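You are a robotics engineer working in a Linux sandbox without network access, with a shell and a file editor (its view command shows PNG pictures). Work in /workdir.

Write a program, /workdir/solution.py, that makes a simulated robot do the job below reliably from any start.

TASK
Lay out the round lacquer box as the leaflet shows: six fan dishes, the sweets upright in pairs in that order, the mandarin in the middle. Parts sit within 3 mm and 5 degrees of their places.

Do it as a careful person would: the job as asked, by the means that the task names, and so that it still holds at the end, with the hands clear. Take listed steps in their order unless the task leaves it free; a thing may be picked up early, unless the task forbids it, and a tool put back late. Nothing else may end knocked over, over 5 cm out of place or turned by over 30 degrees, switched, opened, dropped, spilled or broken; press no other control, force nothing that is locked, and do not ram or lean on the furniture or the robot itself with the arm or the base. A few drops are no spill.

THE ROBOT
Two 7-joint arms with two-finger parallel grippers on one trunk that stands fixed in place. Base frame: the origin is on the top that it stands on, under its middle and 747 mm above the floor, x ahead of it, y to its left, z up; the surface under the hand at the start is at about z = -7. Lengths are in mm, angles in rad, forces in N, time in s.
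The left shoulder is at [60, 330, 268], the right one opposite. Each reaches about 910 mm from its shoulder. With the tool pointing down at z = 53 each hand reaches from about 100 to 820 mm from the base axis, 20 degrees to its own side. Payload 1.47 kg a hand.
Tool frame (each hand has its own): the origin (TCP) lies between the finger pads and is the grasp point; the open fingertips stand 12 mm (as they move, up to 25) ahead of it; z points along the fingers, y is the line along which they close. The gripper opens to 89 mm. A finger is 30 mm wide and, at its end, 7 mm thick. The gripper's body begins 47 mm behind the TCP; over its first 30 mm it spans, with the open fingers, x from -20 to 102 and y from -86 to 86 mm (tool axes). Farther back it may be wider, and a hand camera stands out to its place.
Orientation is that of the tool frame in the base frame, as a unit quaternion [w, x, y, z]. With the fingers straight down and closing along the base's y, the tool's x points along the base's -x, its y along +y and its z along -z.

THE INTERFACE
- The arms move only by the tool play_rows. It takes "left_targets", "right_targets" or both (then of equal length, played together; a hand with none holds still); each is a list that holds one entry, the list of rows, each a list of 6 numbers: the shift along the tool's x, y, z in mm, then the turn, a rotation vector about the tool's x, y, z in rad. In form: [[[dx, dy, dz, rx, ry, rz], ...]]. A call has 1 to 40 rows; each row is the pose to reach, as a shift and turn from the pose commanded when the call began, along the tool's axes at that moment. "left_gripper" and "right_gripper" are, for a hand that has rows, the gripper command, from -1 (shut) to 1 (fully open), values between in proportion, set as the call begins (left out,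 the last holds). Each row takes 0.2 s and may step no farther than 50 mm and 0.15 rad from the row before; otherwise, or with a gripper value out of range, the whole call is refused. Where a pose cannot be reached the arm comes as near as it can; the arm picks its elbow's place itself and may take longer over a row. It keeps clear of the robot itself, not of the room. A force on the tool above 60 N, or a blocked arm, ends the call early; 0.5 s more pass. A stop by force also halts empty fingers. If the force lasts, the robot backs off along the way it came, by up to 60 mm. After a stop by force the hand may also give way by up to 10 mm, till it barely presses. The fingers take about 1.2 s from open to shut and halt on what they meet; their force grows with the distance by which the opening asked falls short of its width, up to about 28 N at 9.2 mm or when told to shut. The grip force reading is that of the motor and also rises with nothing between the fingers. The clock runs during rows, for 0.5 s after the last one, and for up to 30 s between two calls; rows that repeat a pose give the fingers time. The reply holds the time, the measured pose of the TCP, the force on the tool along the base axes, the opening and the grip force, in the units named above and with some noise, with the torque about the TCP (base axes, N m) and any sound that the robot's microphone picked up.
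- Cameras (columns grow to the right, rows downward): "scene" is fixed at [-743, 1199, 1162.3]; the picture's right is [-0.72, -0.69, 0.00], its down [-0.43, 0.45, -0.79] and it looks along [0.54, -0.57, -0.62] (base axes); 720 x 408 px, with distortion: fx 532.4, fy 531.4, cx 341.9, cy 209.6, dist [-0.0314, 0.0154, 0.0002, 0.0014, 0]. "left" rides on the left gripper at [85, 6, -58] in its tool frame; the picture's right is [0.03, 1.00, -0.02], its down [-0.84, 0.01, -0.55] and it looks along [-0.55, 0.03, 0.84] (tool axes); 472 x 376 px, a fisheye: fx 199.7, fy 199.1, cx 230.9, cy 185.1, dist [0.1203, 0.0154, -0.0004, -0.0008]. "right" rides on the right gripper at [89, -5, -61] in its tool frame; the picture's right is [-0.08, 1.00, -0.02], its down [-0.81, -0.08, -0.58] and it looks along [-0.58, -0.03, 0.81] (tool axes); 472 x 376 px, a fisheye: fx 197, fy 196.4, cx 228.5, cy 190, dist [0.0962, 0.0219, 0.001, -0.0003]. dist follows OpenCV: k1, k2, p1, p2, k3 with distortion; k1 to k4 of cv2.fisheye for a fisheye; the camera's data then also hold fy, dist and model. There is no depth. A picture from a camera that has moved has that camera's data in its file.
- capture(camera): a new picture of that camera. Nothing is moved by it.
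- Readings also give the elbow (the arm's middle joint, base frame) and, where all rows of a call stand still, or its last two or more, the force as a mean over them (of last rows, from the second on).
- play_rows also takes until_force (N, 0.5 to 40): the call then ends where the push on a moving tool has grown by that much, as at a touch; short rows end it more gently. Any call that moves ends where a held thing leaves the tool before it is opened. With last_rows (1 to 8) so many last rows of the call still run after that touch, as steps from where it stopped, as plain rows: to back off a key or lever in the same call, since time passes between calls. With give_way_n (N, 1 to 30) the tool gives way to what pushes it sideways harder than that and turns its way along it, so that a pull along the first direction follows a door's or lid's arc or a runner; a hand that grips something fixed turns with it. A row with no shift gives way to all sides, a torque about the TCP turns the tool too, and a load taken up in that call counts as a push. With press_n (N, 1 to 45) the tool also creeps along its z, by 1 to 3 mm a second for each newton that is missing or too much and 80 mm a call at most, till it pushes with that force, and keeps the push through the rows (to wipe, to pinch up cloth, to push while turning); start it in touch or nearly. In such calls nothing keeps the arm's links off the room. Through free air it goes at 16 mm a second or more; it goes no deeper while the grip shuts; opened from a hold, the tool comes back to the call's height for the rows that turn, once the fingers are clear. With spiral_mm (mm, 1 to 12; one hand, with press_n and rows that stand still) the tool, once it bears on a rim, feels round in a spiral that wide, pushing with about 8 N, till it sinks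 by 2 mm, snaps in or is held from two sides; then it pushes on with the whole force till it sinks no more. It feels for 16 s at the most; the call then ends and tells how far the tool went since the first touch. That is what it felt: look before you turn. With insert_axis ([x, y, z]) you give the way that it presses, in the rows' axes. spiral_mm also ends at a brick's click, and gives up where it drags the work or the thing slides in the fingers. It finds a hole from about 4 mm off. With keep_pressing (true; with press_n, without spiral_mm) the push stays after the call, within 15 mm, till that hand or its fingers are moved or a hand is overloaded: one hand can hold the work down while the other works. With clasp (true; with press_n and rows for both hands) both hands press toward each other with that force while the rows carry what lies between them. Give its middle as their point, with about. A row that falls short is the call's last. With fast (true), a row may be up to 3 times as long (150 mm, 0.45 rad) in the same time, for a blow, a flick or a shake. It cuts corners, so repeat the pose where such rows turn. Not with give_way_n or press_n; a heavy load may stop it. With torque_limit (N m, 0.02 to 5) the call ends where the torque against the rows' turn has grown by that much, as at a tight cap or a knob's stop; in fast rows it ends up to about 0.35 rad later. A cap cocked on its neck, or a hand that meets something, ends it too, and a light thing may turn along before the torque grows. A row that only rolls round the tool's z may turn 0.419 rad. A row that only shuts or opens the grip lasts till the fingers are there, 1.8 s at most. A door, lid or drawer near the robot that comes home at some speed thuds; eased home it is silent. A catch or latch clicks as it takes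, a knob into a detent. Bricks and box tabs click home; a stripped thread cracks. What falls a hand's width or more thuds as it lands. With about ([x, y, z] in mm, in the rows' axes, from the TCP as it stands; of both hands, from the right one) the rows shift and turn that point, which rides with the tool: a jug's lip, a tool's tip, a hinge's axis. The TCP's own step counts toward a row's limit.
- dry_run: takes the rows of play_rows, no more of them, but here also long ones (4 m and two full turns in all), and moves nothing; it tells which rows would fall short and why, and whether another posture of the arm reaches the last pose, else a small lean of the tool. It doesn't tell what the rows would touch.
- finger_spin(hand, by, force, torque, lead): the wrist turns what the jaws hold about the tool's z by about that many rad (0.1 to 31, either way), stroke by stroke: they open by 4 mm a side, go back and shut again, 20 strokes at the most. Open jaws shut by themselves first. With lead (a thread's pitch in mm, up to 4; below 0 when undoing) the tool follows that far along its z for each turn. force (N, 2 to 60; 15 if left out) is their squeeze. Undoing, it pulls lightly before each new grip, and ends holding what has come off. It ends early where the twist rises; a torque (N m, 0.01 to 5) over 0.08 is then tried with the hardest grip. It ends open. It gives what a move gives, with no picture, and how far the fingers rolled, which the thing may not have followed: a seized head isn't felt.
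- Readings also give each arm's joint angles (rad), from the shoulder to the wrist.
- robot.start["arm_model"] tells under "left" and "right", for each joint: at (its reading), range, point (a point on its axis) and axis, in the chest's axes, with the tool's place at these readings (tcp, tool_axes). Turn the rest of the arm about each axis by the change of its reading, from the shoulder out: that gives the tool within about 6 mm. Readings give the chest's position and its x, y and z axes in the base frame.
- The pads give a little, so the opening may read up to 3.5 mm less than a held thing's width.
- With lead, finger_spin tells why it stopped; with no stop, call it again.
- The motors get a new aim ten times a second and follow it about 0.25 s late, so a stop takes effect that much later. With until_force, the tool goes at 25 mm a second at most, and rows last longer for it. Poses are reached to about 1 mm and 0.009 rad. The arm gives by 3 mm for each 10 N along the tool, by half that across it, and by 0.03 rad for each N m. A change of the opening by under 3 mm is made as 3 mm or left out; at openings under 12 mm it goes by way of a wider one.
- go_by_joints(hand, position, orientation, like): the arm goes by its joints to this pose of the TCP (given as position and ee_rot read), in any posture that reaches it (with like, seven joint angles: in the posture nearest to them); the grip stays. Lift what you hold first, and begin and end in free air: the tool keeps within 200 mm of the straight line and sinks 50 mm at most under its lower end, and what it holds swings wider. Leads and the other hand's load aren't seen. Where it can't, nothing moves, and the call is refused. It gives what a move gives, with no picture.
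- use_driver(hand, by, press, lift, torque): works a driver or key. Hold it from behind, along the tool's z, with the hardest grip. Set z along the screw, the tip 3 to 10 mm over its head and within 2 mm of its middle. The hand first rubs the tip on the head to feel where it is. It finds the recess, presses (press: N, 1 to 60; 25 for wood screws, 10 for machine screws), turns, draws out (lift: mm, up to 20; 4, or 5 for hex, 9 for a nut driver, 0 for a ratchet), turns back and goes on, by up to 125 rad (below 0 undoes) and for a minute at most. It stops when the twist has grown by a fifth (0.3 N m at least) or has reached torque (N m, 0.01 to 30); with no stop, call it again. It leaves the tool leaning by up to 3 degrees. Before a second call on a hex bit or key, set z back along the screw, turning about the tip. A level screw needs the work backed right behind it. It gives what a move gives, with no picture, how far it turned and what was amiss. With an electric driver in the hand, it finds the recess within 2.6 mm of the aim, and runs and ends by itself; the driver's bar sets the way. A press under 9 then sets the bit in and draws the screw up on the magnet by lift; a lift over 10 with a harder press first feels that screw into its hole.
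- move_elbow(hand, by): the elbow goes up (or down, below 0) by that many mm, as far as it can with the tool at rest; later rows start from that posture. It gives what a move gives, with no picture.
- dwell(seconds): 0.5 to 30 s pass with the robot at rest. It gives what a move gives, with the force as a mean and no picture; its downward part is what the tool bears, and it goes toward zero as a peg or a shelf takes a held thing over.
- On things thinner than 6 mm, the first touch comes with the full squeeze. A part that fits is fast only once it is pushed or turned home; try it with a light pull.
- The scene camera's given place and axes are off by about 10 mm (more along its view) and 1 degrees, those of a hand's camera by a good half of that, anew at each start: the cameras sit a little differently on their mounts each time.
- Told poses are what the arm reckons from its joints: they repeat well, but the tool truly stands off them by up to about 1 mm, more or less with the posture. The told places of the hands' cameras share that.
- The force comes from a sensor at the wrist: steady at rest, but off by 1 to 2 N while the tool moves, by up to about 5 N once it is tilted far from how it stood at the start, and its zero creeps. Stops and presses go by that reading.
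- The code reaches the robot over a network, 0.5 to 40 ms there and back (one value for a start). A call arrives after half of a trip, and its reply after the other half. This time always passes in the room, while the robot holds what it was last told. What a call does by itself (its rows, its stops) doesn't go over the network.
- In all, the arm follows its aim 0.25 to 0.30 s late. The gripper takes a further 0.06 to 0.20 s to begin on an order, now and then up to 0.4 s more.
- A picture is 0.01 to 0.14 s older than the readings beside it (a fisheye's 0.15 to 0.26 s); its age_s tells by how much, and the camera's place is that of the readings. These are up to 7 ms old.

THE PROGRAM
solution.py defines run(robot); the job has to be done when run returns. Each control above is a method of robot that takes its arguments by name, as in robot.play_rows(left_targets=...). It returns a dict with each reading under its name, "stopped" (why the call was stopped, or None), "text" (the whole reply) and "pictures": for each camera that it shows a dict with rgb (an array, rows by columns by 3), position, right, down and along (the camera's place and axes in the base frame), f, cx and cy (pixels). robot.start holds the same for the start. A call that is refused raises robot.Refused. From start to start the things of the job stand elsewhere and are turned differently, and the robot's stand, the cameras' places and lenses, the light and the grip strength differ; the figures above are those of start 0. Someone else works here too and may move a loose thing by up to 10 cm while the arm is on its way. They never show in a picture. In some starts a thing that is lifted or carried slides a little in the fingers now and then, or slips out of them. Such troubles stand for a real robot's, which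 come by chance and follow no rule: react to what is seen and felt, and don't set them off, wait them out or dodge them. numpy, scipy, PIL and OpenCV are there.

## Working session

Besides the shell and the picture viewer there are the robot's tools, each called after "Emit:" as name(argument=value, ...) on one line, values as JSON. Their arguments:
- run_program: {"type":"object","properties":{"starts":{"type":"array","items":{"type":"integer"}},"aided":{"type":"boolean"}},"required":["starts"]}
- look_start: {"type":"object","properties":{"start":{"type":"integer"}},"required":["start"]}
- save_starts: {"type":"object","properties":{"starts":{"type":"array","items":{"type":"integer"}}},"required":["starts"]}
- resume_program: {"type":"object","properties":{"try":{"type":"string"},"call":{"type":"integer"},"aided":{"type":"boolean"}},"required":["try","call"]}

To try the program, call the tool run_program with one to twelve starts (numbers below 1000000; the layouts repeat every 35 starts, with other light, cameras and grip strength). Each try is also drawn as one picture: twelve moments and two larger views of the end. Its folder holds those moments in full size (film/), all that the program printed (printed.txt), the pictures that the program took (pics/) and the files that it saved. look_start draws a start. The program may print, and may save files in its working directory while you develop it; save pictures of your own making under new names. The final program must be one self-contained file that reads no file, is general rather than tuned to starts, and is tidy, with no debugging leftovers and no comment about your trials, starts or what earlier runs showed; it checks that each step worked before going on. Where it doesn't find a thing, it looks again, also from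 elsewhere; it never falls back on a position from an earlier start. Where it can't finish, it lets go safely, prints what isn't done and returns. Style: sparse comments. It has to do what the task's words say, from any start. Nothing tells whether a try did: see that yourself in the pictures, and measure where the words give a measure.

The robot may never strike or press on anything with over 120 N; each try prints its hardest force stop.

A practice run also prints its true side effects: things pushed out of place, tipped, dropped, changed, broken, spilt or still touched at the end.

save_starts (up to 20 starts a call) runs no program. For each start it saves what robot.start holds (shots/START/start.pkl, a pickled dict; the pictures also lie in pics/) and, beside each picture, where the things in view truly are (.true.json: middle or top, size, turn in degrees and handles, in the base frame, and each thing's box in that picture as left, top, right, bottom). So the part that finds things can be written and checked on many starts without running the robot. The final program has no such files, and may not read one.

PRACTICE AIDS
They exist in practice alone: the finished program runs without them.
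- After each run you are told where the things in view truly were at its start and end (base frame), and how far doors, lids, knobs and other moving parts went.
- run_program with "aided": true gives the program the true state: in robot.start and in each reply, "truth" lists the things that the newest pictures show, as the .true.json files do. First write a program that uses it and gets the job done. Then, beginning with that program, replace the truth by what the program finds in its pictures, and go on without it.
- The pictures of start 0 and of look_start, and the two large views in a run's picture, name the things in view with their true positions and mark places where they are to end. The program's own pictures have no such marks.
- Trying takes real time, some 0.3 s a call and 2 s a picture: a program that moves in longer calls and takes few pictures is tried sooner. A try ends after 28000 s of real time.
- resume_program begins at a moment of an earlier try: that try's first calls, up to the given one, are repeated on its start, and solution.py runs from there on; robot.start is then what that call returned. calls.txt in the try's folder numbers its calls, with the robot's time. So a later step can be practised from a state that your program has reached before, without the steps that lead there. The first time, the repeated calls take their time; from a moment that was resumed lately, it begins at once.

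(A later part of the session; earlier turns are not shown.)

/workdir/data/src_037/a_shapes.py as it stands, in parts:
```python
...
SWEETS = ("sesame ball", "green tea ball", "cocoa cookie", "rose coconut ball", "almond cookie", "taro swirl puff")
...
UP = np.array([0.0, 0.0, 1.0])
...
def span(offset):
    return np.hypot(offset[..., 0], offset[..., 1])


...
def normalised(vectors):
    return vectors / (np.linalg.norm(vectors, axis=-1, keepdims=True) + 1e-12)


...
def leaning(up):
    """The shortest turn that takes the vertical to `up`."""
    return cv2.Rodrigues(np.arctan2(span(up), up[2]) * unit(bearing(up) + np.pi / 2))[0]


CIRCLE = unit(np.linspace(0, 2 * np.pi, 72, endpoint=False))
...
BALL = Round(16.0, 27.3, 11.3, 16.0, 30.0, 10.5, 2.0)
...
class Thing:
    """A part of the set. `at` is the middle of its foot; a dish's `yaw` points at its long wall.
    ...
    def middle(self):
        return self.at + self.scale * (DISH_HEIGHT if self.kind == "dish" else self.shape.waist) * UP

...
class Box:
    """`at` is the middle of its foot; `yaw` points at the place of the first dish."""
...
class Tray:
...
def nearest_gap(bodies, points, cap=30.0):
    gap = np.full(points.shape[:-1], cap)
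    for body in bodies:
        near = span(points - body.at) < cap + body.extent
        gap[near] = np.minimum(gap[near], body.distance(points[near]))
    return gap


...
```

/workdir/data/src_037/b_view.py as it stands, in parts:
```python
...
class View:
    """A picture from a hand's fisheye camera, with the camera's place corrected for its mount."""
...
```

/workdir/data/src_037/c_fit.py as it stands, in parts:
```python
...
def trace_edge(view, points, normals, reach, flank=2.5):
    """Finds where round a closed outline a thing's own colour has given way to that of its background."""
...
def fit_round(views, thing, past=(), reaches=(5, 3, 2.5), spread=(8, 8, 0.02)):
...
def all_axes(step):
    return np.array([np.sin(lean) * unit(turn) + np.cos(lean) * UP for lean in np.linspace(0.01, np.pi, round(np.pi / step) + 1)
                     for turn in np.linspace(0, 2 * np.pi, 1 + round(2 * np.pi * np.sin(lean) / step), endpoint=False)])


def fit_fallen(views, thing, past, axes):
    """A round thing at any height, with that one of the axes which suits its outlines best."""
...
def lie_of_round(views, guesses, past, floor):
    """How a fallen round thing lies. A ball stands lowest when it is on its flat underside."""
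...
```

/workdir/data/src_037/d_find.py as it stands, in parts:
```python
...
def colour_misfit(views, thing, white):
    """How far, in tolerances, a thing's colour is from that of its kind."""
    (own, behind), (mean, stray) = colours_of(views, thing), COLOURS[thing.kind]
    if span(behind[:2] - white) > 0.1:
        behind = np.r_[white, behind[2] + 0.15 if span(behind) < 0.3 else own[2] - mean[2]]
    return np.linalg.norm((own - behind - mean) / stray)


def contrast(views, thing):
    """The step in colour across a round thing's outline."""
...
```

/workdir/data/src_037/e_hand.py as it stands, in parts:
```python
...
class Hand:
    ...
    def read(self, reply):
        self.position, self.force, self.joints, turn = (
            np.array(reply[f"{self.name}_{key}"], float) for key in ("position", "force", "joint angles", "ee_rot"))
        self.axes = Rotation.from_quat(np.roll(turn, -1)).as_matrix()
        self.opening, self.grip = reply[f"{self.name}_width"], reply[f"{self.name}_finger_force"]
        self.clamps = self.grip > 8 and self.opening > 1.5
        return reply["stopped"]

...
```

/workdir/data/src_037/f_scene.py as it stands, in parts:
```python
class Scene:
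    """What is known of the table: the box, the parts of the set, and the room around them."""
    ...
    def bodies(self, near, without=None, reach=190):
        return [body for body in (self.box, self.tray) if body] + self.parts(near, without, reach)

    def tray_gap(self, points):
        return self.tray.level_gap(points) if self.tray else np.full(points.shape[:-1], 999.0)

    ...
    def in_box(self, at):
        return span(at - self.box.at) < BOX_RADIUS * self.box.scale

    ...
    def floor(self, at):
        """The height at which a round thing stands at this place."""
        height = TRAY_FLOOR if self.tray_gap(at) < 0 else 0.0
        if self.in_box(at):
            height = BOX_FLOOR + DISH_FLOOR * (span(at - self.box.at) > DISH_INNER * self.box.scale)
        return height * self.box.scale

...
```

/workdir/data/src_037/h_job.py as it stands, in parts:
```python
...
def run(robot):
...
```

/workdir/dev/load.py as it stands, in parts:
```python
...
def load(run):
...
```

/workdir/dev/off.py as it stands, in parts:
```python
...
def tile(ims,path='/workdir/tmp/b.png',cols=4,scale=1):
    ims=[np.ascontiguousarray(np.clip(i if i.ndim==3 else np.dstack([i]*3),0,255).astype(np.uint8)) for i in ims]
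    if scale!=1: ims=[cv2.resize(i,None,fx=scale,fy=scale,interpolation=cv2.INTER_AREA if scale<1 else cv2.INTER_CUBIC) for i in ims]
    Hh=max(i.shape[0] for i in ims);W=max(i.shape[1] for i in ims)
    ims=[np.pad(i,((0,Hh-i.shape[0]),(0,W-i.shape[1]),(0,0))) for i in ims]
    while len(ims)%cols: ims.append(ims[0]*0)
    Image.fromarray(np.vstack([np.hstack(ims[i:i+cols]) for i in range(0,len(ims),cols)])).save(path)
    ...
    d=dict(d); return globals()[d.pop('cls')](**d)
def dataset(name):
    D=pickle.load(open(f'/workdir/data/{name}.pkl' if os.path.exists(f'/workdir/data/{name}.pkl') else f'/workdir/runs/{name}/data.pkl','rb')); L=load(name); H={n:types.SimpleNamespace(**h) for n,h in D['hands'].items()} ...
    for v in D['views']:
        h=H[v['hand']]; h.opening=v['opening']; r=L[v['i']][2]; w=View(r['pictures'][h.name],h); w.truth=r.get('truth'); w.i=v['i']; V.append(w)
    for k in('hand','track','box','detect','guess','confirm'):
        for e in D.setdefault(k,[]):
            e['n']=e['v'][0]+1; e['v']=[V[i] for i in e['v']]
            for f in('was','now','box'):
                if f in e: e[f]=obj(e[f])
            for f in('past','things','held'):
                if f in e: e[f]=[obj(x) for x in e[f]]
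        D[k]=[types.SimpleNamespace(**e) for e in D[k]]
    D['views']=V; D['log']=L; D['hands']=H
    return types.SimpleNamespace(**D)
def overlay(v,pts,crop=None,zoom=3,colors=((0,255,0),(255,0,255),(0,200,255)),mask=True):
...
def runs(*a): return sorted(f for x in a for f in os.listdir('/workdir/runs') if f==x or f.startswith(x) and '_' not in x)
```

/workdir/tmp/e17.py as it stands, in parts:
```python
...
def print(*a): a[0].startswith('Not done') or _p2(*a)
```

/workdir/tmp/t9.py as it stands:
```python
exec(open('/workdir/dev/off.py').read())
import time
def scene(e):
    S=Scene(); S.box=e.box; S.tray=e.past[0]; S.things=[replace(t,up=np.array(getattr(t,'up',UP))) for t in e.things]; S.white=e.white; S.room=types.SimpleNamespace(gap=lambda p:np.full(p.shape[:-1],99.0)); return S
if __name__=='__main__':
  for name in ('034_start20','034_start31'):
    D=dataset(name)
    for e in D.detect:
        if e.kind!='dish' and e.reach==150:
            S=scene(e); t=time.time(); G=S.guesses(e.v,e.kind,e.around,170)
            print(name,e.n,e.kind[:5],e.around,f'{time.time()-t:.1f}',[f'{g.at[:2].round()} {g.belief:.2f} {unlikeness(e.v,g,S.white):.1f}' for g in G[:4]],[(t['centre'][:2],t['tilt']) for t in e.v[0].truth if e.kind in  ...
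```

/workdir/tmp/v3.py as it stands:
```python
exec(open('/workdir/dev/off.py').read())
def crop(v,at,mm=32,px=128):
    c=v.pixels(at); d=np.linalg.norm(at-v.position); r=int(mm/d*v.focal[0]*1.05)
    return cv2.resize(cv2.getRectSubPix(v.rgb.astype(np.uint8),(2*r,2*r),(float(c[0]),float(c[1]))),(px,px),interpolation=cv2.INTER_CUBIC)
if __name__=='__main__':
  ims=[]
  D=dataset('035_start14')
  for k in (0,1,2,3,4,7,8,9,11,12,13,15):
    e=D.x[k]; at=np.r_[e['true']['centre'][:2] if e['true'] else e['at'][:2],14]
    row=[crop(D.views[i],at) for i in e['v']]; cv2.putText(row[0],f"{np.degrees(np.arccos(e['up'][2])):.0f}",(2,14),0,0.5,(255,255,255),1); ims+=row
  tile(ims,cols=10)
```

Emit:
run_program(starts=[14,27,8,13], aided=true)

```text
start 14: the program ran to its end; ended at 862 s after 596 calls; force stops 0; side effects: none; picture: runs/038_start14/film.png
truly, at the start (base frame, mm): round lacquer box middle [321.0, -32.0, 7.0], turned -88.0 degrees; fan dish middle [141.0, 157.0, 9.0], turned 120.0 degrees; fan dish middle [256.0, 332.0, 9.0], turned 73.0 degrees; fan dish middle [317.0, 171.0, 9.0], turned -123.0 degrees; fan dish middle [615.0, 234.0, 9.0], turned -129.0 degrees; fan dish middle [492.0, 203.0, 9.0], turned -114.0 degrees; fan dish middle [486.0, 373.0, 9.0], turned 38.0 degrees; sesame ball middle [351.0, -279.0, 15.0], turned 172.0 degrees; sesame ball middle [263.0, -344.0, 15.0], turned 81.0 degrees; green tea ball middle [286.0, -199.0, 15.0], turned 167.0 degrees; green tea ball middle [340.0, -220.0, 15.0], turned -3.0 degrees; cocoa cookie middle [246.0, -264.0, 10.0], turned -91.0 degrees; cocoa cookie middle [442.0, -311.0, 10.0], turned -81.0 degrees; rose coconut ball middle [396.0, -197.0, 15.0], turned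 115.0 degrees; rose coconut ball middle [307.0, -267.0, 15.0], turned 100.0 degrees; almond cookie middle [406.0, -274.0, 10.0], turned 129.0 degrees
truly, at the end (base frame, mm): round lacquer box middle [321.0, -32.0, 7.0], turned -88.0 degrees; fan dish middle [141.0, 157.0, 9.0], turned 120.0 degrees; fan dish middle [256.0, 332.0, 9.0], turned 73.0 degrees; fan dish middle [317.0, 171.0, 9.0], turned -123.0 degrees; fan dish middle [615.0, 234.0, 9.0], turned -129.0 degrees; fan dish middle [492.0, 203.0, 9.0], turned -114.0 degrees; fan dish middle [486.0, 373.0, 9.0], turned 38.0 degrees; sesame ball middle [354.0, -280.0, 15.0], turned 171.0 degrees; sesame ball middle [266.0, -344.0, 15.0], turned 78.0 degrees; green tea ball middle [288.0, -199.0, 15.0], turned 165.0 degrees; green tea ball middle [344.0, -220.0, 15.0], turned -3.0 degrees; cocoa cookie middle [249.0, -265.0, 10.0], turned -91.0 degrees; cocoa cookie middle [444.0, -311.0, 10.0], turned -82.0 degrees; rose coconut ball middle [399.0, -198.0, 15.0], turned 114.0 degrees; rose coconut ball middle [310.0, -267.0, 15.0], turned 99.0 degrees; almond cookie middle [408.0, -275.0, 10.0], turned 134.0 degrees

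calls 597 pics 34 real 599 s, robot 581 s

start 27: the program ran to its end; ended at 946 s after 670 calls; force stops 0; side effects: none; picture: runs/038_start27/film.png
truly, at the start (base frame, mm): round lacquer box middle [353.0, 92.0, 9.0], turned -94.0 degrees; fan dish middle [150.0, 204.0, 10.0], turned -173.0 degrees; fan dish middle [278.0, 514.0, 10.0], turned 72.0 degrees; fan dish middle [247.0, 286.0, 10.0], turned -105.0 degrees; fan dish middle [393.0, 441.0, 10.0], turned -102.0 degrees; fan dish middle [402.0, 306.0, 10.0], turned 95.0 degrees; fan dish middle [527.0, 429.0, 10.0], turned -78.0 degrees; sesame ball middle [469.0, -98.0, 17.0], turned -20.0 degrees; sesame ball middle [286.0, -230.0, 17.0], turned -54.0 degrees; green tea ball middle [382.0, -117.0, 17.0], turned 130.0 degrees; green tea ball middle [354.0, -230.0, 17.0], turned 44.0 degrees; cocoa cookie middle [312.0, -171.0, 12.0], turned 46.0 degrees; cocoa cookie middle [453.0, -155.0, 12.0], turned 102.0 degrees; rose coconut ball middle [265.0, -162.0, 17.0], turned -170.0 degrees; rose coconut ball middle [373.0, -171.0, 17.0], turned 167.0 degrees; almond cookie middle [409.0, -246.0, 12.0], turned 43.0 degrees
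truly, at the end (base frame, mm): round lacquer box middle [353.0, 92.0, 9.0], turned -94.0 degrees; fan dish middle [150.0, 204.0, 10.0], turned -173.0 degrees; fan dish middle [278.0, 514.0, 10.0], turned 72.0 degrees; fan dish middle [247.0, 286.0, 10.0], turned -105.0 degrees; fan dish middle [393.0, 441.0, 10.0], turned -102.0 degrees; fan dish middle [402.0, 306.0, 10.0], turned 95.0 degrees; fan dish middle [527.0, 429.0, 10.0], turned -78.0 degrees; sesame ball middle [469.0, -98.0, 17.0], turned -18.0 degrees; sesame ball middle [285.0, -231.0, 17.0], turned -53.0 degrees; green tea ball middle [382.0, -117.0, 17.0], turned 132.0 degrees; green tea ball middle [354.0, -229.0, 17.0], turned 45.0 degrees; cocoa cookie middle [312.0, -171.0, 12.0], turned 45.0 degrees; cocoa cookie middle [453.0, -155.0, 12.0], turned 104.0 degrees; rose coconut ball middle [265.0, -162.0, 17.0], turned -169.0 degrees; rose coconut ball middle [375.0, -170.0, 17.0], turned 165.0 degrees; almond cookie middle [410.0, -246.0, 12.0], turned 45.0 degrees

calls 671 pics 34 real 650 s, robot 631 s

start 8: the program ran to its end; ended at 934 s after 672 calls; force stops 0; side effects: none; picture: runs/038_start8/film.png
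truly, at the start (base frame, mm): round lacquer box middle [345.0, -173.0, 0.0], turned -104.0 degrees; fan dish middle [141.0, 1.0, 2.0], turned -41.0 degrees; fan dish middle [203.0, 257.0, 2.0], turned 31.0 degrees; fan dish middle [299.0, 24.0, 2.0], turned -162.0 degrees; fan dish middle [330.0, 183.0, 2.0], turned -65.0 degrees; fan dish middle [416.0, 89.0, 2.0], turned -16.0 degrees; fan dish middle [536.0, 142.0, 2.0], turned 172.0 degrees; sesame ball middle [396.0, -346.0, 8.0], turned -159.0 degrees; sesame ball middle [316.0, -377.0, 8.0], turned 149.0 degrees; green tea ball middle [254.0, -440.0, 8.0], turned -112.0 degrees; green tea ball middle [307.0, -503.0, 8.0], turned 34.0 degrees; cocoa cookie middle [318.0, -442.0, 3.0], turned 76.0 degrees; cocoa cookie middle [440.0, -397.0, 3.0], turned -112.0 degrees; rose coconut ball middle [391.0, -418.0, 8.0], turned -56.0 degrees; rose coconut ball middle [414.0, -459.0, 8.0], turned -131.0 degrees; almond cookie middle [360.0, -491.0, 3.0], turned -131.0 degrees
truly, at the end (base frame, mm): round lacquer box middle [345.0, -173.0, 0.0], turned -104.0 degrees; fan dish middle [141.0, 1.0, 2.0], turned -41.0 degrees; fan dish middle [203.0, 257.0, 2.0], turned 31.0 degrees; fan dish middle [299.0, 24.0, 2.0], turned -162.0 degrees; fan dish middle [330.0, 183.0, 2.0], turned -65.0 degrees; fan dish middle [416.0, 89.0, 2.0], turned -16.0 degrees; fan dish middle [536.0, 142.0, 2.0], turned 172.0 degrees; sesame ball middle [395.0, -346.0, 8.0], turned -160.0 degrees; sesame ball middle [316.0, -378.0, 8.0], turned 149.0 degrees; green tea ball middle [254.0, -439.0, 8.0], turned -110.0 degrees; green tea ball middle [309.0, -502.0, 8.0], turned 34.0 degrees; cocoa cookie middle [318.0, -442.0, 3.0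], turned 75.0 degrees; cocoa cookie middle [439.0, -397.0, 3.0], turned -111.0 degrees; rose coconut ball middle [391.0, -418.0, 8.0], turned -56.0 degrees; rose coconut ball middle [414.0, -459.0, 8.0], turned -131.0 degrees; almond cookie middle [360.0, -491.0, 3.0], turned -135.0 degrees

calls 673 pics 34 real 643 s, robot 627 s

start 13: the program ran to its end; ended at 978 s after 697 calls; force stops 0; side effects: none; picture: runs/038_start13/film.png
truly, at the start (base frame, mm): round lacquer box middle [276.0, -326.0, 8.0], turned 92.0 degrees; fan dish middle [163.0, -90.0, 10.0], turned -122.0 degrees; fan dish middle [203.0, 93.0, 10.0], turned -85.0 degrees; fan dish middle [329.0, -60.0, 10.0], turned -91.0 degrees; fan dish middle [582.0, -2.0, 10.0], turned -57.0 degrees; fan dish middle [426.0, -119.0, 10.0], turned -97.0 degrees; fan dish middle [331.0, 53.0, 10.0], turned 159.0 degrees; sesame ball middle [243.0, -673.0, 16.0], turned 68.0 degrees; sesame ball middle [265.0, -551.0, 16.0], turned -105.0 degrees; green tea ball middle [197.0, -517.0, 16.0], turned 11.0 degrees; green tea ball middle [161.0, -661.0, 16.0], turned 154.0 degrees; cocoa cookie middle [289.0, -670.0, 11.0], turned 127.0 degrees; cocoa cookie middle [346.0, -657.0, 11.0], turned -72.0 degrees; rose coconut ball middle [311.0, -533.0, 16.0], turned -25.0 degrees; rose coconut ball middle [293.0, -623.0, 16.0], turned 68.0 degrees; almond cookie middle [179.0, -604.0, 11.0], turned -11.0 degrees
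truly, at the end (base frame, mm): round lacquer box middle [276.0, -326.0, 8.0], turned 92.0 degrees; fan dish middle [163.0, -90.0, 10.0], turned -122.0 degrees; fan dish middle [203.0, 93.0, 10.0], turned -85.0 degrees; fan dish middle [329.0, -60.0, 10.0], turned -91.0 degrees; fan dish middle [582.0, -2.0, 10.0], turned -57.0 degrees; fan dish middle [426.0, -119.0, 10.0], turned -97.0 degrees; fan dish middle [331.0, 53.0, 10.0], turned 159.0 degrees; sesame ball middle [244.0, -674.0, 16.0], turned 71.0 degrees; sesame ball middle [266.0, -551.0, 16.0], turned -105.0 degrees; green tea ball middle [197.0, -517.0, 16.0], turned 11.0 degrees; green tea ball middle [161.0, -660.0, 16.0], turned 157.0 degrees; cocoa cookie middle [289.0, -671.0, 11.0], turned 128.0 degrees; cocoa cookie middle [346.0, -657.0, 11.0], turned -75.0 degrees; rose coconut ball middle [311.0, -535.0, 16.0], turned -22.0 degrees; rose coconut ball middle [294.0, -623.0, 16.0], turned 72.0 degrees; almond cookie middle [177.0, -605.0, 11.0], turned -15.0 degrees

calls 698 pics 34 real 697 s, robot 680 s
```

```bash
cd /workdir && cat > tmp/u4.py <<'E'
import sys,pickle,glob,numpy as np,collections
C=collections.defaultdict(list)
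for f in sorted(glob.glob(f'runs/{sys.argv[1]}_*/data.pkl')):
    for x in pickle.load(open(f,'rb'))['x']:
        if 'err' in x: print(f,x); continue
        x['run']=f[14:16]; C[x['pre'],x['q']].append(x)
for k,X in C.items():
    b=[any(s[2] or s[1]>5 for s in x['seq']) for x in X]; r=[x['rise'] for x in X if x['rise'] is not None]
    last=np.array([x['seq'][-2][:2] for x in X]); pre=np.array([x['seq'][0][0] for x in X])
    print(k,len(X),'bounce',sum(b),'left',sum(v<-10 for v in r),'slid',sum(-10<v<-1.6 for v in r),'of',len(r),'open',np.percentile(last[:,0],[0,10,50,90,100]).round(1),'force',np.percentile(last[:,1],[10,50,90]).round(1),'pre',np.percentile(pre,[0,50,100]).round(1) if k[0] else '')
    for x,bb in zip(X,b):
        if (bb or (x['rise'] or 0)<-1.6) and (k!=(None,2.0)): print('    ',x['run'],x['kind'][:3],x['i'],x['rep'],' '.join(f'{s[0]}/{s[1]}'+'!'*s[2] for s in x['seq']),x['rise'] and round(x['rise']))
E
python tmp/u4.py 038 | cut -c1-150 | head -70
```

```text
runs/038_start14/data.pkl {'kind': 'sesame ball', 'i': 0, 'err': 'stopped in row 5 (right hand): the held thing left the tool; the commanded pose is n
runs/038_start14/data.pkl {'kind': 'green tea ball', 'i': 3, 'err': 'stopped in row 5 (right hand): the held thing left the tool; the commanded pose i
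runs/038_start27/data.pkl {'kind': 'sesame ball', 'i': 0, 'err': 'stopped in row 5 (right hand): the held thing left the tool; the commanded pose is n
(None, 1.2) 68 bounce 1 left 24 slid 6 of 50 open [-1.5 -1.5 -1.1 -0.8 -0.4] force [0.  0.2 0.6] pre 
     13 ses 0 3 -1.0/0.1 -1.0/0.1 -1.0/0.0 -1.0/0.1 -2
     13 ses 0 4 -1.0/0.1 -1.0/0.1 -1.0/0.1 -1.0/0.1 -2
     13 ses 0 5 -1.0/0.0 -1.0/0.1 -1.0/0.5 -1.0/0.0 -4
     13 ses 0 6 -1.0/0.0 -1.0/0.0 -1.0/0.6 -1.0/0.1 -4
     13 ses 0 7 -1.0/0.0 -1.0/0.0 -1.0/0.2 -1.0/0.1 -4
     13 ses 0 8 -1.0/0.1 -1.0/0.0 -1.0/0.3 -1.0/0.1 -4
     14 ros 6 4 8.3/0.0! -0.6/0.4 -0.6/0.1 -0.6/0.6 -0.6/0.5 0
     27 coc 4 1 -1.1/0.1 -1.1/0.1 -1.1/0.1 -1.1/0.0 -25
     27 coc 4 2 -1.1/0.1 -1.1/0.1 -1.1/0.1 -1.1/0.1 -25
     27 coc 4 3 -1.1/0.0 -1.1/0.1 -1.1/0.0 -1.1/0.1 -25
     27 coc 4 4 -1.1/0.1 -1.1/0.1 -1.1/0.1 -1.1/0.1 -25
     27 coc 4 5 -1.1/0.0 -1.1/0.2 -1.1/0.2 -1.1/0.2 -25
     27 coc 4 6 -1.1/0.0 -1.1/0.2 -1.1/0.2 -1.1/0.1 -26
     27 coc 4 7 -1.1/0.0 -1.1/0.1 -1.1/0.0 -1.1/0.0 -24
     27 coc 4 8 -1.1/0.1 -1.1/0.0 -1.1/0.0 -1.1/0.0 -25
     27 alm 9 1 -1.1/0.1 -1.1/0.0 -1.1/0.1 -1.1/0.0 -25
     27 alm 9 2 -1.1/0.0 -1.1/0.0 -1.1/0.2 -1.1/0.0 -24
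     27 alm 9 3 -1.1/0.1 -1.1/0.0 -1.1/0.1 -1.1/0.1 -25
     27 alm 9 4 -1.1/0.0 -1.1/0.0 -1.1/0.1 -1.1/0.0 -25
     27 alm 9 5 -1.1/0.1 -1.1/0.3 -1.1/0.2 -1.1/0.1 -25
     27 alm 9 6 -1.1/0.0 -1.1/0.0 -1.1/0.1 -1.1/0.1 -25
     27 alm 9 7 -1.1/0.0 -1.1/0.1 -1.1/0.1 -1.1/0.1 -25
     27 alm 9 8 -1.1/0.0 -1.1/0.1 -1.1/0.0 -1.1/0.1 -25
     8/ coc 5 1 -1.5/0.1 -1.5/0.0 -1.5/0.1 -1.5/0.0 -25
     8/ coc 5 2 -1.5/0.1 -1.5/0.0 -1.5/0.2 -1.5/0.0 -25
     8/ coc 5 3 -1.5/0.0 -1.5/0.1 -1.5/0.0 -1.5/0.1 -25
     8/ coc 5 4 -1.5/0.1 -1.5/0.0 -1.5/0.0 -1.5/0.0 -25
     8/ coc 5 5 -1.5/0.0 -1.5/0.0 -1.5/0.0 -1.5/0.1 -25
     8/ coc 5 6 -1.5/0.0 -1.5/0.0 -1.5/0.0 -1.5/0.0 -25
     8/ coc 5 7 -1.5/0.1 -1.5/0.0 -1.5/0.0 -1.5/0.1 -25
     8/ coc 5 8 -1.5/0.1 -1.5/0.1 -1.5/0.1 -1.5/0.1 -25
(2.1, 1.2) 72 bounce 2 left 0 slid 8 of 54 open [-1.4 -1.3 -0.8 -0.4 -0.4] force [0.1 0.3 0.8] pre [1.8 2.1 2.7]
     13 ses 1 1 2.2/0.1 -1.4/1.3 -1.0/1.1 -1.4/1.1 -1.4/1.3 -2
     13 ros 6 5 1.9/0.2 -1.0/0.7 -1.0/0.7 -1.0/0.8 -1.0/0.6 -2
     14 gre 2 8 2.2/0.0 -0.8/0.0 -0.8/0.1 -0.8/0.3 -0.8/0.0 -4
     14 ros 7 0 2.2/0.0 -0.8/0.1! -0.8/0.0 -0.6/0.7 -0.6/0.0 1
     8/ ses 0 0 2.1/0.1 -1.1/0.0! -1.1/0.0 -1.1/0.4 -1.1/0.3 0
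     8/ ses 0 4 2.1/0.0 -1.1/0.1 -1.1/0.0 -0.8/0.1 -1.1/0.0 -3
     8/ ses 0 5 2.1/0.1 -1.1/0.0 -1.1/0.1 -0.8/0.3 -1.1/0.0 -2
     8/ ses 0 6 2.1/0.1 -1.1/0.1 -1.1/0.1 -0.8/0.2 -0.8/0.0 -4
     8/ ses 0 7 2.1/0.1 -0.8/0.0 -0.8/0.0 -0.8/0.0 -0.8/0.0 -3
     8/ ses 0 8 2.1/0.0 -0.8/0.1 -0.8/0.1 -0.8/0.2 -0.8/0.1 -3
(0.6, 2.7) 33 bounce 12 left 3 slid 0 of 30 open [-2.9 -2.7 -2.1 -2.  -2. ] force [0.6 1.5 2.9] pre [0.1 0.7 1.1]
     13 gre 2 0 0.3/0.1 -3.7/13.8 4.3/1.1! -2.1/2.3 -2.1/1.9 -2.1/1.7 -2.1/2.1 0
     13 ros 7 0 0.3/0.0 2.6/0.3! -2.1/2.1 -2.1/1.7 -2.1/2.2 -2.1/2.6 -1
     14 gre 3 1 0.7/0.0 -1.3/0.1 2.2/1.2! -2.5/1.0 -2.5/0.9 -2.5/1.4 -2.5/1.1 -1
     14 alm 8 0 0.2/0.0 -2.6/1.1 -2.6/0.6 -2.6/0.7 -2.6/0.9 -25
     14 alm 8 1 0.2/0.2 -4.1/7.5 0.7/0.5! -2.6/0.7 -2.6/0.2 -2.6/0.1 -2.6/1.0 -24
     14 alm 8 2 0.7/0.1 -4.1/7.7 0.0/0.3! -2.6/0.6 -2.6/0.5 -2.6/0.2 -2.6/0.0 -25
     27 ses 0 0 0.8/0.1 4.2/1.2! -2.3/1.4 -2.3/1.3 -2.3/1.5 -2.3/1.1 0
     27 tar 11 1 0.8/0.1 -2.3/5.6 6.2/0.9! -2.0/0.9 -2.0/0.8 -2.0/1.1 -2.0/0.8 None
     27 tar 11 2 0.8/0.0 -0.6/3.9! -2.0/1.0 -2.0/1.0 -2.0/1.3 -2.0/0.9 None
     8/ ses 1 1 0.5/0.1 -3.0/7.5 -1.1/3.8! -2.0/0.4 -2.0/0.8 -2.0/0.3 -2.0/1.1 -1
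     8/ ses 1 2 0.5/0.1 -2.7/8.9 1.8/0.9! -2.0/0.9 -2.0/0.7 -2.0/0.8 -2.0/0.7 0
     8/ ros 6 0 0.5/0.1 -3.0/7.5 -2.7/0.8 -2.7/1.4 -2.7/1.9 0
     8/ ros 6 2 0.5/0.0 -1.7/1.1 -1.1/2.8! 3.4/0.7! -2.7/1.0 -2.7/0.6 -2.7/0.9 -2.7/1.0 -1
(None, 2.0) 38 bounce 13 left 3 slid 0 of 38 open [-2.1 -2.1 -1.7 -1.3 -1.2] force [0.4 0.8 1.2] pre 
(1.5, 2.0) 51 bounce 8 left 9 slid 0 of 48 open [-2.1 -2.  -1.6 -1.2 -0.9] force [0.2 0.6 1. ] pre [0.8 1.7 2.4]
     14 coc 5 3 1.5/0.0 -3.7/10.4 -1.7/0.1! -1.3/0.4 -1.3/0.9 -1.3/0.8 0
     14 tar 10 2 1.1/0.1 -3.4/8.5 -1.7/0.0! -1.7/0.4 -1.7/0.3 -1.7/0.3 None
     27 gre 2 0 1.8/0.0 -4.3/14.0 -2.0/0.7! -1.6/0.9 -1.6/0.8 -1.6/1.0 0
     27 gre 2 1 1.4/0.1 -2.3/5.2 -0.3/0.7! -1.6/0.9 -1.6/0.4 -1.6/0.6 -1.6/0.2 -1
     27 gre 2 2 1.4/0.0 -2.0/6.0 6.2/0.7! -1.6/0.9 -1.6/0.4 -1.6/0.2 -1.6/0.2 0
     27 ros 7 0 1.4/0.1 -3.7/11.4 -2.0/0.7! -2.0/0.6 -2.0/0.3 -2.0/0.6 1
     8/ gre 3 1 1.5/0.1 2.1/0.1 2.1/1.6! -2.0/0.4 -2.0/0.2 -2.0/0.7 -2.0/1.0 -1
     8/ gre 3 4 1.5/0.1 -2.0/8.3 -2.0/0.0! -1.7/0.3 -1.7/0.2 -1.7/0.8 0
```

```bash
cd /workdir && python tmp/u4.py 038 | grep "^(" | cut -c1-150; python - <<'E'
import pickle,glob,numpy as np,collections
for f in sorted(glob.glob('runs/038_*/data.pkl')):
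    G=collections.defaultdict(list)
    for x in pickle.load(open(f,'rb'))['x']:
        if 'err' not in x: G[x['pre'],x['q'],x['kind'][:3],x['i']].append(x)
    for k,X in G.items():
        if k[1]==2.0: print(f[14:16],k[0],k[2],' '.join(('B' if any(s[2] or s[1]>5 for s in x['seq']) else '')+f"{np.mean([s[1] for s in x['seq'][-3:]]):.1f}@{-x['seq'][-1][0]}" for x in X[:7]))
E
```

```text
(None, 1.2) 68 bounce 1 left 24 slid 6 of 50 open [-1.5 -1.5 -1.1 -0.8 -0.4] force [0.  0.2 0.6] pre 
(2.1, 1.2) 72 bounce 2 left 0 slid 8 of 54 open [-1.4 -1.3 -0.8 -0.4 -0.4] force [0.1 0.3 0.8] pre [1.8 2.1 2.7]
(0.6, 2.7) 33 bounce 12 left 3 slid 0 of 30 open [-2.9 -2.7 -2.1 -2.  -2. ] force [0.6 1.5 2.9] pre [0.1 0.7 1.1]
(None, 2.0) 38 bounce 13 left 3 slid 0 of 38 open [-2.1 -2.1 -1.7 -1.3 -1.2] force [0.4 0.8 1.2] pre 
(1.5, 2.0) 51 bounce 8 left 9 slid 0 of 48 open [-2.1 -2.  -1.6 -1.2 -0.9] force [0.2 0.6 1. ] pre [0.8 1.7 2.4]
(4.0, 2.0) 52 bounce 8 left 9 slid 0 of 40 open [-2.1 -2.1 -1.7 -1.2 -0.8] force [0.2 0.6 1.1] pre [3.3 4.1 4.6]
13 None gre 1.7@1.7 B1.2@1.4 1.7@1.7 B0.7@1.4
13 1.5 coc 0.9@1.6 0.7@1.6 0.7@1.2 0.5@1.9 0.7@1.6 0.4@1.2 0.8@1.9
13 4.0 coc 1.5@1.6 B0.5@1.2 1.2@1.6 B0.4@1.2
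13 None alm B0.7@1.2 1.0@1.6 B1.0@1.6
13 1.5 alm 0.6@1.2 1.2@1.9 0.2@1.6 0.8@1.2 1.0@1.9 0.5@1.6 0.9@1.2
13 4.0 tar B1.1@1.4 1.8@1.7 B1.0@1.4
14 4.0 ses 0.7@2.1 0.5@1.7
14 None coc 0.4@2.1 0.7@1.7 0.3@1.7 B0.2@2.1
14 1.5 coc 0.3@2.1 0.6@1.7 0.5@1.7 B0.7@1.3
14 None alm B1.0@1.3 1.0@2.1 0.9@1.7 0.7@1.3 1.0@2.1 0.8@1.7 0.7@1.3
14 1.5 tar 0.3@1.7 0.6@1.7 B0.3@1.7
14 4.0 tar 0.4@1.7 B0.4@2.1 0.2@2.1 0.2@1.7 0.3@1.7 0.2@1.7 0.1@1.7
27 None ses 0.9@1.6 B1.1@1.6 0.8@1.6 1.1@2.0 0.8@1.6 0.7@2.0 0.5@1.6
27 1.5 gre B0.9@1.6 B0.4@1.6 B0.3@1.6
27 4.0 gre B0.4@0.9 0.7@2.0 0.7@1.6 0.9@0.9 0.5@2.0 0.7@1.6 B1.2@2.0
27 None ros B0.9@1.6 B0.7@1.6 B0.7@1.6
27 1.5 ros B0.5@2.0 0.7@1.6 0.4@1.6 0.2@0.9 0.8@2.0 0.4@1.6 0.6@1.6
27 4.0 alm 1.0@1.1 0.8@1.8 1.1@1.5 0.6@1.1 0.7@1.5 0.7@1.5 0.9@1.8
8/ None gre 0.9@1.7 0.7@1.7 B0.8@1.7
8/ 1.5 gre 0.6@1.7 B0.6@2.0 0.6@1.7 0.3@1.7 B0.4@1.7
8/ 4.0 coc 0.7@1.8 B0.5@1.8 0.3@1.5 0.3@1.5 0.3@1.5 0.3@2.1 0.1@1.8
8/ None ros B0.8@1.7 0.5@1.7 B0.9@1.7
8/ 1.5 alm 0.8@1.5 0.3@1.5 0.8@2.1 0.8@1.5 0.7@1.5 0.5@1.5 1.0@1.8
8/ 4.0 alm 0.9@1.8 1.2@1.8 0.9@1.5 1.1@0.8 0.7@1.8 0.9@1.5 0.4@1.5
```

```bash
cd /workdir && nproc && cat > tmp/u5.py <<'E'
exec(open('/workdir/tmp/t9.py').read().split("if __name__")[0])
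from multiprocessing import Pool
def work(name):
    cv2.setNumThreads(1); D=dataset(name); out=[]
    for e in D.confirm:
        g=e.was
        if g.kind=='dish': continue
        S=scene(e); V=e.v; eye=e.eye
        past, sight = S.bodies(g.at, None, 130), (eye - g.middle) / (eye - g.middle)[2]
        G=[g]+[replace(g, at=g.at + (h - g.at[2]) * sight, up=UP) for h in range(0, 46, 5)]
        t,sh=lie_of_round(V,G,past,S.floor)
        T=[x for v in V for x in v.truth or [] if g.kind in x['name'] and 'centre' in x]; T=min(T,key=lambda x:span(np.array(x['centre'])-t.at),default=None)
        if T and span(np.array(T['centre'])-t.at)>12: T=None
        cols=[colour_misfit([v],t,S.white) for v in V]; oth=min(colour_misfit(V[:1],replace(t,kind=k),S.white) for k in SWEETS if k!=t.kind)
        out.append(dict(run=name,n=e.n,kind=g.kind,t=vars(t),sh=sh,T=T,table=V[0].hand.table,cols=cols,oth=oth,con=[contrast([v],t) for v in V],top=fit_round(V[:1],replace(t,up=UP),past)[1],floor=S.floor(t.at),inbox=S.in_box(t.at),tray=S.tray_gap(t.at)<0,gb=g.belief,gap=nearest_gap(past,t.middle[None])[0]))
    return out
if __name__=='__main__':
    with Pool(4) as p: R=sum(p.map(work,runs(*sys.argv[1:]),1),[])
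    pickle.dump(R,open('tmp/conf.pkl','wb')); print(len(R))
E
time OMP_NUM_THREADS=1 python tmp/u5.py 037
```

```text
2
Still running in the background as job /tmp/bash_jobs.1000/99bb0700847f (pid 11833).
```

```bash
cd /workdir && grep -E "detect ses" runs/037_start31/notes.txt | cut -c1-420 | head -2; grep -E "track taro" runs/037_start31/notes.txt | head -5
```

```text
81/p22 detect sesame ball (array([ 301.4, -298.7,    0. ]), 170) unseen  ['c1.00E[ 0.6 -0.3  0.9]', 'c1.00E[1.  1.1 0.9]', 's1.00E[0.4 0.4 0.9]', 's1.00E[ 0.2 -0.4  0.9]', 't1.00[ 249.8 -287.3    4.3]', 't1.00[ 341.5 -259.3    4.3]', 'g1.00E[-0.3 -0.4  0.9]', 'g1.00E[ 0.6 -1.6  0.9]', 'r0.81E[-2.1 -1.5  0.9]', 'r1.00E[-0.2  0.6  0.9]', 'a0.91E[-2.6  2.6  0.9]', 'a1.00[ 404.7 -274.     4.3]']
488/p83  track taro  False 0.95 9.68 0.63 
491/p84  track taro  False 0.83 9.98 0.75 
494/p85  track taro  False 0.83 10.10 0.74 
547/p93  track taro  True 1.00 0.94 0.43 
582/p101  track taro  True 1.00 1.21 0.67 
```

```bash
cd /workdir && grep -c CONFIRM runs/037_*/notes.txt; top -bn1 | head -12; free -m
```

```text
runs/037_start14/notes.txt:37
runs/037_start20/notes.txt:38
runs/037_start25/notes.txt:33
runs/037_start27/notes.txt:26
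runs/037_start31/notes.txt:73
runs/037_start8/notes.txt:77
top - 17:58:12 up 10:52,  0 users,  load average: 0.13, 2.29, 3.47
Tasks: 88 total, 1 running, 87 sleep, 0 d-sleep, 0 stopped, 0 zombie
%Cpu(s):  0.0 us,  0.0 sy,  0.0 ni,100.0 id,  0.0 wa,  0.0 hi,  0.0 si,  0.0 st 
MiB Mem :   3984.7 total,   3432.9 free,    634.7 used,     82.3 buff/cache     
MiB Swap:      0.0 total,      0.0 free,      0.0 used.   3350.1 avail Mem 

  PID USER      PR  NI    VIRT    RES    SHR S  %CPU  %MEM     TIME+ COMMAND
    1 root      10 -10   67744  14940  10116 S   0.0   0.4   3:01.35 process_a+
    2 root      20   0       0      0      0 S   0.0   0.0   0:00.01 kthreadd
    3 root      20   0       0      0      0 S   0.0   0.0   0:00.00 pool_work+
    4 root       0 -20       0      0      0 I   0.0   0.0   0:00.00 kworker/R+
    5 root       0 -20       0      0      0 I   0.0   0.0   0:00.00 kworker/R+
               total        used        free      shared  buff/cache   available
Mem:            3984         634        3432          13          82        3350
Swap:              0           0           0
```

```bash
cd /workdir && kill -- -$(cat /tmp/bash_jobs.1000/99bb0700847f/pid); cat dev/load.py; cat >> dev/off.py <<'E'
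def drop(V):
    for v in V:
        for k in('unhidden','chroma','plain_chroma'): v.__dict__.pop(k,None)
E
```

```text
import pickle,numpy as np,glob,os,json
from PIL import Image
def load(run):
    d=f'/workdir/runs/{run}'
    log=pickle.load(open(d+'/log.pkl','rb'))
    files=sorted((f for f in glob.glob(d+'/pics/*.png') if not os.path.basename(f).startswith('000')),key=lambda f:int(os.path.basename(f).split('_')[0]))
    k=0
    for n,kw,r in log[1:]:
        for c,p in r.get('pictures',{}).items():
            assert files[k].endswith(c+'.png'),(files[k],c)
            p['rgb']=np.array(Image.open(files[k]).convert('RGB')); p['file']=files[k]; k+=1
    return log
def caps(log):
    out=[];last=log[0][2]
    for i,(n,kw,r) in enumerate(log):
        if 'left_position' in r: last=r
        if i:
            for c,p in r.get('pictures',{}).items(): out.append(dict(i=i,cam=c,pic=p,read=last,truth=r.get('truth')))
    return out
```

```bash
cd /workdir && python - <<'E'
s=open('dev/off.py').read()
s=s.replace("w=View(r['pictures'][h.name],h); w.truth","w=LView(r['pictures'][h.name],h); w.raw=r['pictures'][h.name]['rgb']; del w.rgb; w.truth")
s=s.replace("def dataset(name):","class LView(View):\n    @cached_property\n    def rgb(s): return s.raw.astype(np.float32)\ndef dataset(name):")
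s=s.replace("for k in('unhidden',","for k in('rgb','unhidden',")
open('dev/off.py','w').write(s)
s=open('tmp/u5.py').read()
s=s.replace("    return out","        drop(V)\n    return out").replace("Pool(4)","Pool(2)")
open('tmp/u5.py','w').write(s)
E
time OMP_NUM_THREADS=1 timeout 560 python tmp/u5.py 037
```

```text
243
real	0m52.169s
user	1m34.457s
sys	0m3.971s
```

```bash
cd /workdir && cat > tmp/u6.py <<'E'
import pickle,numpy as np
R=pickle.load(open('tmp/conf.pkl','rb')); seen=[]
def line(r):
    t=r['t'];T=r['T']
    return f"{r['run'][9:]}p{r['n']} {r['kind'][:3]} {'B' if r['inbox'] else 'T' if r['tray'] else 'W'} s{r['sh']:.2f} top{r['top']:.2f} col{r['cols'][0]:.1f}/{np.median(r['cols']):.1f} o{r['oth']:.1f} con{r['con'][0]:.2f}/{np.median(r['con']):.2f} z{t['at'][2]-r['floor']:.1f} g{r['gap']:.0f}"+(f" T{T['tilt']}" if T else '')
tr=[r for r in R if r['T']]; fa=[r for r in R if not r['T']]
print(len(tr),len(fa))
for k in('sh','top'): print(k,np.percentile([r[k] for r in tr],[0,5,25,50]).round(2))
print('col',np.percentile([r['cols'][0] for r in tr],[50,90,100]).round(2),'medcon',np.percentile([np.median(r['con']) for r in tr],[0,5,25,50]).round(2))
def uniq(X):
    out=[]
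    for r in X:
        if not any(o['run']==r['run'] and o['kind']==r['kind'] and np.hypot(*(o['t']['at']-r['t']['at'])[:2])<5 for o in out): out.append(r)
    return out
for r in uniq([r for r in tr if r['sh']<0.52 or r['top']<0.6]): print(line(r))
print()
for r in uniq([r for r in fa if r['sh']>0.36 and r['cols'][0]<4.5 and not (r['sh']>0.6 and r['top']>0.8)]): print(line(r))
E
python tmp/u6.py
```

```text
108 135
sh [0.43 0.48 0.56 0.64]
top [0.31 0.49 0.76 0.86]
col [1.15 1.93 3.36] medcon [0.06 0.13 0.35 0.43]
14p240 coc T s0.69 top0.31 col1.0/1.0 o3.9 con0.03/0.06 z7.3 g30 T91
25p115 gre B s0.47 top0.69 col0.7/1.2 o5.3 con0.38/0.36 z18.9 g12 T0
25p189 coc B s0.55 top0.46 col1.6/1.6 o4.0 con0.16/0.17 z12.0 g11 T91
25p294 coc B s0.57 top0.49 col1.7/1.4 o4.0 con0.28/0.28 z9.6 g16 T91
27p200 coc T s0.68 top0.50 col1.1/1.4 o4.4 con0.12/0.37 z8.3 g29 T91
31p215 gre B s0.43 top0.92 col0.3/1.2 o5.8 con0.30/0.29 z18.2 g15 T32
31p474 alm B s0.49 top1.00 col1.1/2.1 o3.6 con0.16/0.13 z9.2 g16 T180
31p562 alm B s0.45 top0.85 col1.6/3.1 o4.0 con0.12/0.19 z4.1 g11 T180
8p307 coc T s0.68 top0.49 col1.7/1.8 o4.9 con0.22/0.55 z8.0 g30 T91
8p323 coc T s0.67 top0.47 col1.6/1.5 o4.5 con0.07/0.12 z7.9 g30 T91

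14p220 coc W s0.41 top0.72 col3.0/2.8 o2.1 con0.02/0.11 z-2.6 g0
14p277 ros B s0.38 top0.74 col4.1/4.3 o1.8 con0.02/0.06 z-5.7 g4
14p312 alm T s0.61 top0.42 col0.5/1.6 o3.2 con0.05/0.05 z8.4 g26
20p107 ses W s0.47 top1.00 col3.1/3.5 o2.8 con0.01/0.03 z7.3 g-8
20p153 ses W s0.42 top0.49 col2.1/2.1 o3.0 con0.06/0.06 z-1.9 g3
27p274 tar W s0.77 top0.80 col1.6/3.5 o4.8 con1.03/1.34 z3.5 g14
31p167 gre T s0.37 top0.40 col4.3/4.3 o4.3 con0.01/0.02 z-6.6 g16
31p307 alm B s0.43 top0.62 col3.2/3.2 o3.2 con0.13/0.07 z4.4 g2
31p325 alm B s0.39 top0.55 col2.4/5.7 o3.5 con0.07/0.09 z4.2 g4
31p356 alm B s0.47 top0.56 col1.9/2.7 o3.8 con0.05/0.12 z-0.7 g4
31p372 alm B s0.43 top0.68 col1.6/2.1 o3.7 con0.11/0.07 z-7.3 g1
31p435 alm B s0.38 top0.61 col0.8/1.0 o3.1 con0.04/0.05 z2.6 g4
31p482 alm B s0.39 top0.73 col1.6/2.0 o3.5 con0.01/0.05 z-0.1 g-1
31p487 alm B s0.48 top0.53 col2.3/4.0 o2.6 con0.08/0.07 z6.7 g-1
31p495 alm B s0.37 top0.54 col3.1/5.0 o3.4 con0.02/0.02 z-8.1 g-1
31p500 alm W s0.40 top0.44 col3.2/3.6 o4.0 con0.01/0.01 z1.4 g11
31p583 alm B s0.38 top0.60 col2.7/2.7 o4.0 con0.03/0.07 z-3.1 g5
8p175 coc B s0.39 top0.95 col1.9/5.0 o6.0 con0.16/0.03 z-6.7 g9
8p185 coc B s0.49 top0.83 col2.8/2.8 o2.1 con0.05/0.06 z-13.8 g1
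8p193 coc B s0.45 top0.71 col2.0/4.3 o6.6 con0.05/0.04 z-8.8 g4
8p207 coc B s0.38 top0.78 col3.9/6.1 o8.5 con0.03/0.03 z-0.8 g9
8p217 coc W s0.36 top0.43 col4.0/4.0 o1.7 con0.03/0.03 z-2.6 g11
8p224 coc B s0.53 top0.60 col3.2/3.2 o2.0 con0.06/0.06 z-2.9 g-1
8p274 coc B s0.54 top0.56 col2.9/2.9 o2.2 con0.06/0.05 z-3.3 g1
```

```bash
cd /workdir && cat > tmp/u7.py <<'E'
# compact set of true confirm events
exec(open('/workdir/tmp/t9.py').read().split("if __name__")[0])
R=pickle.load(open('tmp/conf.pkl','rb')); out=[]
for name in sorted({r['run'] for r in R}):
    D=dataset(name); E={e.n:e for e in D.confirm}
    for r in R:
        if r['run']==name and (r['T'] or r['sh']>0.55 and r['gap']>7):
            e=E[r['n']]; V=[{k:v for k,v in vars(w).items() if k!='truth'} for w in e.v]
            out.append(dict(r,V=V,things=[vars(t) for t in e.things],box=vars(e.box),trayd=vars(e.past[0]),white=e.white,was=vars(e.was),eye=e.eye))
pickle.dump(out,open(f'data/lie_{sys.argv[1]}.pkl','wb')); print(len(out))
E
python tmp/u7.py 037; cat > tmp/lie.py <<'E'
exec(open('/workdir/tmp/v3.py').read().split("if __name__")[0])
def events(*names):
    for name in names or ('037',):
        for r in pickle.load(open(f'/workdir/data/lie_{name}.pkl','rb')):
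            e=types.SimpleNamespace(**r); e.v=[]
            for d in r['V']: w=LView.__new__(LView); w.__dict__.update(d); e.v.append(w)
            S=e.S=Scene(); S.box=Box(**e.box); S.tray=Tray(**e.trayd); S.things=[Thing(**t) for t in e.things]; S.white=e.white
            e.t=Thing(**e.t); e.was=Thing(**e.was); e.past=S.bodies(e.t.at,None,130); e.name=f"{e.run[9:]}p{e.n} {e.kind[:3]} {'B' if e.inbox else 'T' if e.tray else 'W'}"
            yield e
            drop(e.v)
E
cat > tmp/u8.py <<'E'
exec(open('/workdir/tmp/lie.py').read())
import collections; C=collections.defaultdict(list)
for e in events():
    if e.t.shape is BALL and e.T:
        t=e.t
        for _ in range(2): t,sh=fit_fallen(e.v,t,e.past,all_axes(0.22))
        u,su=fit_fallen(e.v,t,e.past,UP[None])
        C[e.name[-1],e.T['tilt']>10].append(f"{t.at[2]-e.floor:.1f}({u.at[2]-e.floor:.1f},{100*(sh-su):.0f})")
for k in sorted(C): print(k,' '.join(sorted(C[k])))
E
python tmp/u8.py
```

```text
129
('B', False) 0.7(1.1,2) 1.0(1.0,1) 1.3(1.0,1) 1.3(1.3,0) 1.8(1.9,2) 18.9(18.5,5) 2.0(2.0,4) 2.1(2.1,2) 2.1(2.6,4)
('B', True) 10.7(10.5,1) 15.7(15.9,2) 17.7(17.9,5) 18.3(17.7,5) 3.0(3.1,1) 3.6(3.4,3) 5.2(5.0,3) 5.3(5.2,1) 5.8(6.1,3) 6.5(6.2,1)
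('T', False) -0.2(-0.1,1) -0.3(0.1,3) -0.6(-1.1,1) 0.0(-0.1,3) 0.2(-0.0,1) 0.2(0.1,2) 0.2(0.2,0) 0.3(-0.2,4) 0.4(0.3,0) 0.4(0.4,0) 0.4(0.4,3) 0.4(0.5,8) 0.5(0.1,2) 0.5(0.2,2) 0.5(0.5,1) 0.5(0.5,4) 0.6(0.6,8) 0.7(0.6,0) 0.9(0.9,-0) 1.0(1.0,2) 1.2(1.3,3) 1.3(1.1,2) 1.6(1.1,4)
('T', True) 0.6(1.0,6) 2.1(2.1,3) 2.3(2.5,3) 2.4(3.1,3) 3.1(3.2,3) 3.1(3.5,4) 3.4(3.6,1) 3.4(3.6,7) 3.5(3.6,5) 3.5(3.7,3) 3.6(3.3,3) 3.8(4.1,3) 3.9(3.9,6) 4.1(3.7,5) 4.1(4.2,6) 4.2(3.8,3) 4.4(4.8,4) 4.6(4.5,7) 4.7(4.7,3) 5.1(5.1,1) 5.1(5.3,3) 5.5(5.2,3)
('W', True) 1.3(1.4,1) 4.3(4.3,4) 4.3(4.5,4)
```

```bash
cd /workdir && cat > tmp/u8.py <<'E'
exec(open('/workdir/tmp/lie.py').read())
import collections; C=collections.defaultdict(list); ims=[]
for e in events():
    if e.t.shape is BALL and e.T and e.t.at[2]-e.floor<8:
        t=e.t
        for _ in range(2): t,sh=fit_fallen(e.v,t,e.past,all_axes(0.22))
        C[e.run[9:],e.v[0].hand.name[0]].append(f"{'*'*(e.T['tilt']>10)}{e.name[-1]}{e.kind[0]}{t.at[2]-e.floor:.1f}")
        z=t.at[2]-e.floor
        if (e.T['tilt']>10 and z<2.2 or e.T['tilt']<10 and z>2.05):
            for v in e.v:
                ring=CIRCLE[::3]@leaning(normalised(v.position-t.middle)).T; shift,iv,di=trace_edge(v,t.middle+t.scale*13.5*ring,ring,6.5)
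                im=overlay(v,[t.middle+(t.scale*13.5+shift[:,None])*ring],crop=190,zoom=3,mask=False); cv2.putText(im,f"{e.name} {e.T['tilt']} {z:.1f}",(2,12),0,0.4,(255,255,0),1); ims.append(im)
for k in sorted(C): print(k,' '.join(sorted(C[k])))
tile(ims[:25],cols=5)
E
python tmp/u8.py
```

```text
('14', 'r') *Wg4.3 Tg0.4 Tg0.4 Tg0.6 Tg1.6 Tr-0.3
('20', 'l') Ts-0.6
('20', 'r') *Bs3.0 *Bs3.6 Br1.3 Tg0.2 Tg0.5 Ts0.5
('25', 'l') *Tg4.6 *Tg5.5
('25', 'r') *Tg0.6 *Tg2.4 *Tg3.1 *Tg3.6 Tg0.2
('27', 'l') *Ts3.4 *Ts5.1
('27', 'r') *Ts3.5 *Ts3.9 *Ws1.3 Bg0.7 Br1.3 Tr0.9 Ts0.7 Ts1.3
('31', 'l') *Tr3.1 Tr0.4
('31', 'r') *Tg3.5 *Tg4.4 *Tr3.8 *Ts4.1 *Wg4.3 Br2.1 Tg1.0 Tg1.2 Ts0.0 Ts0.2 Ts0.3
('8', 'l') Bs1.0 Bs1.8 Bs2.0 Bs2.1
('8', 'r') *Bg5.3 *Bg5.8 *Br5.2 *Br6.5 *Tg4.1 *Tg4.2 *Tg4.7 *Tg5.1 *Tr2.1 *Tr2.3 *Tr3.4 Tg0.5 Tr-0.2 Tr0.4 Tr0.5
```

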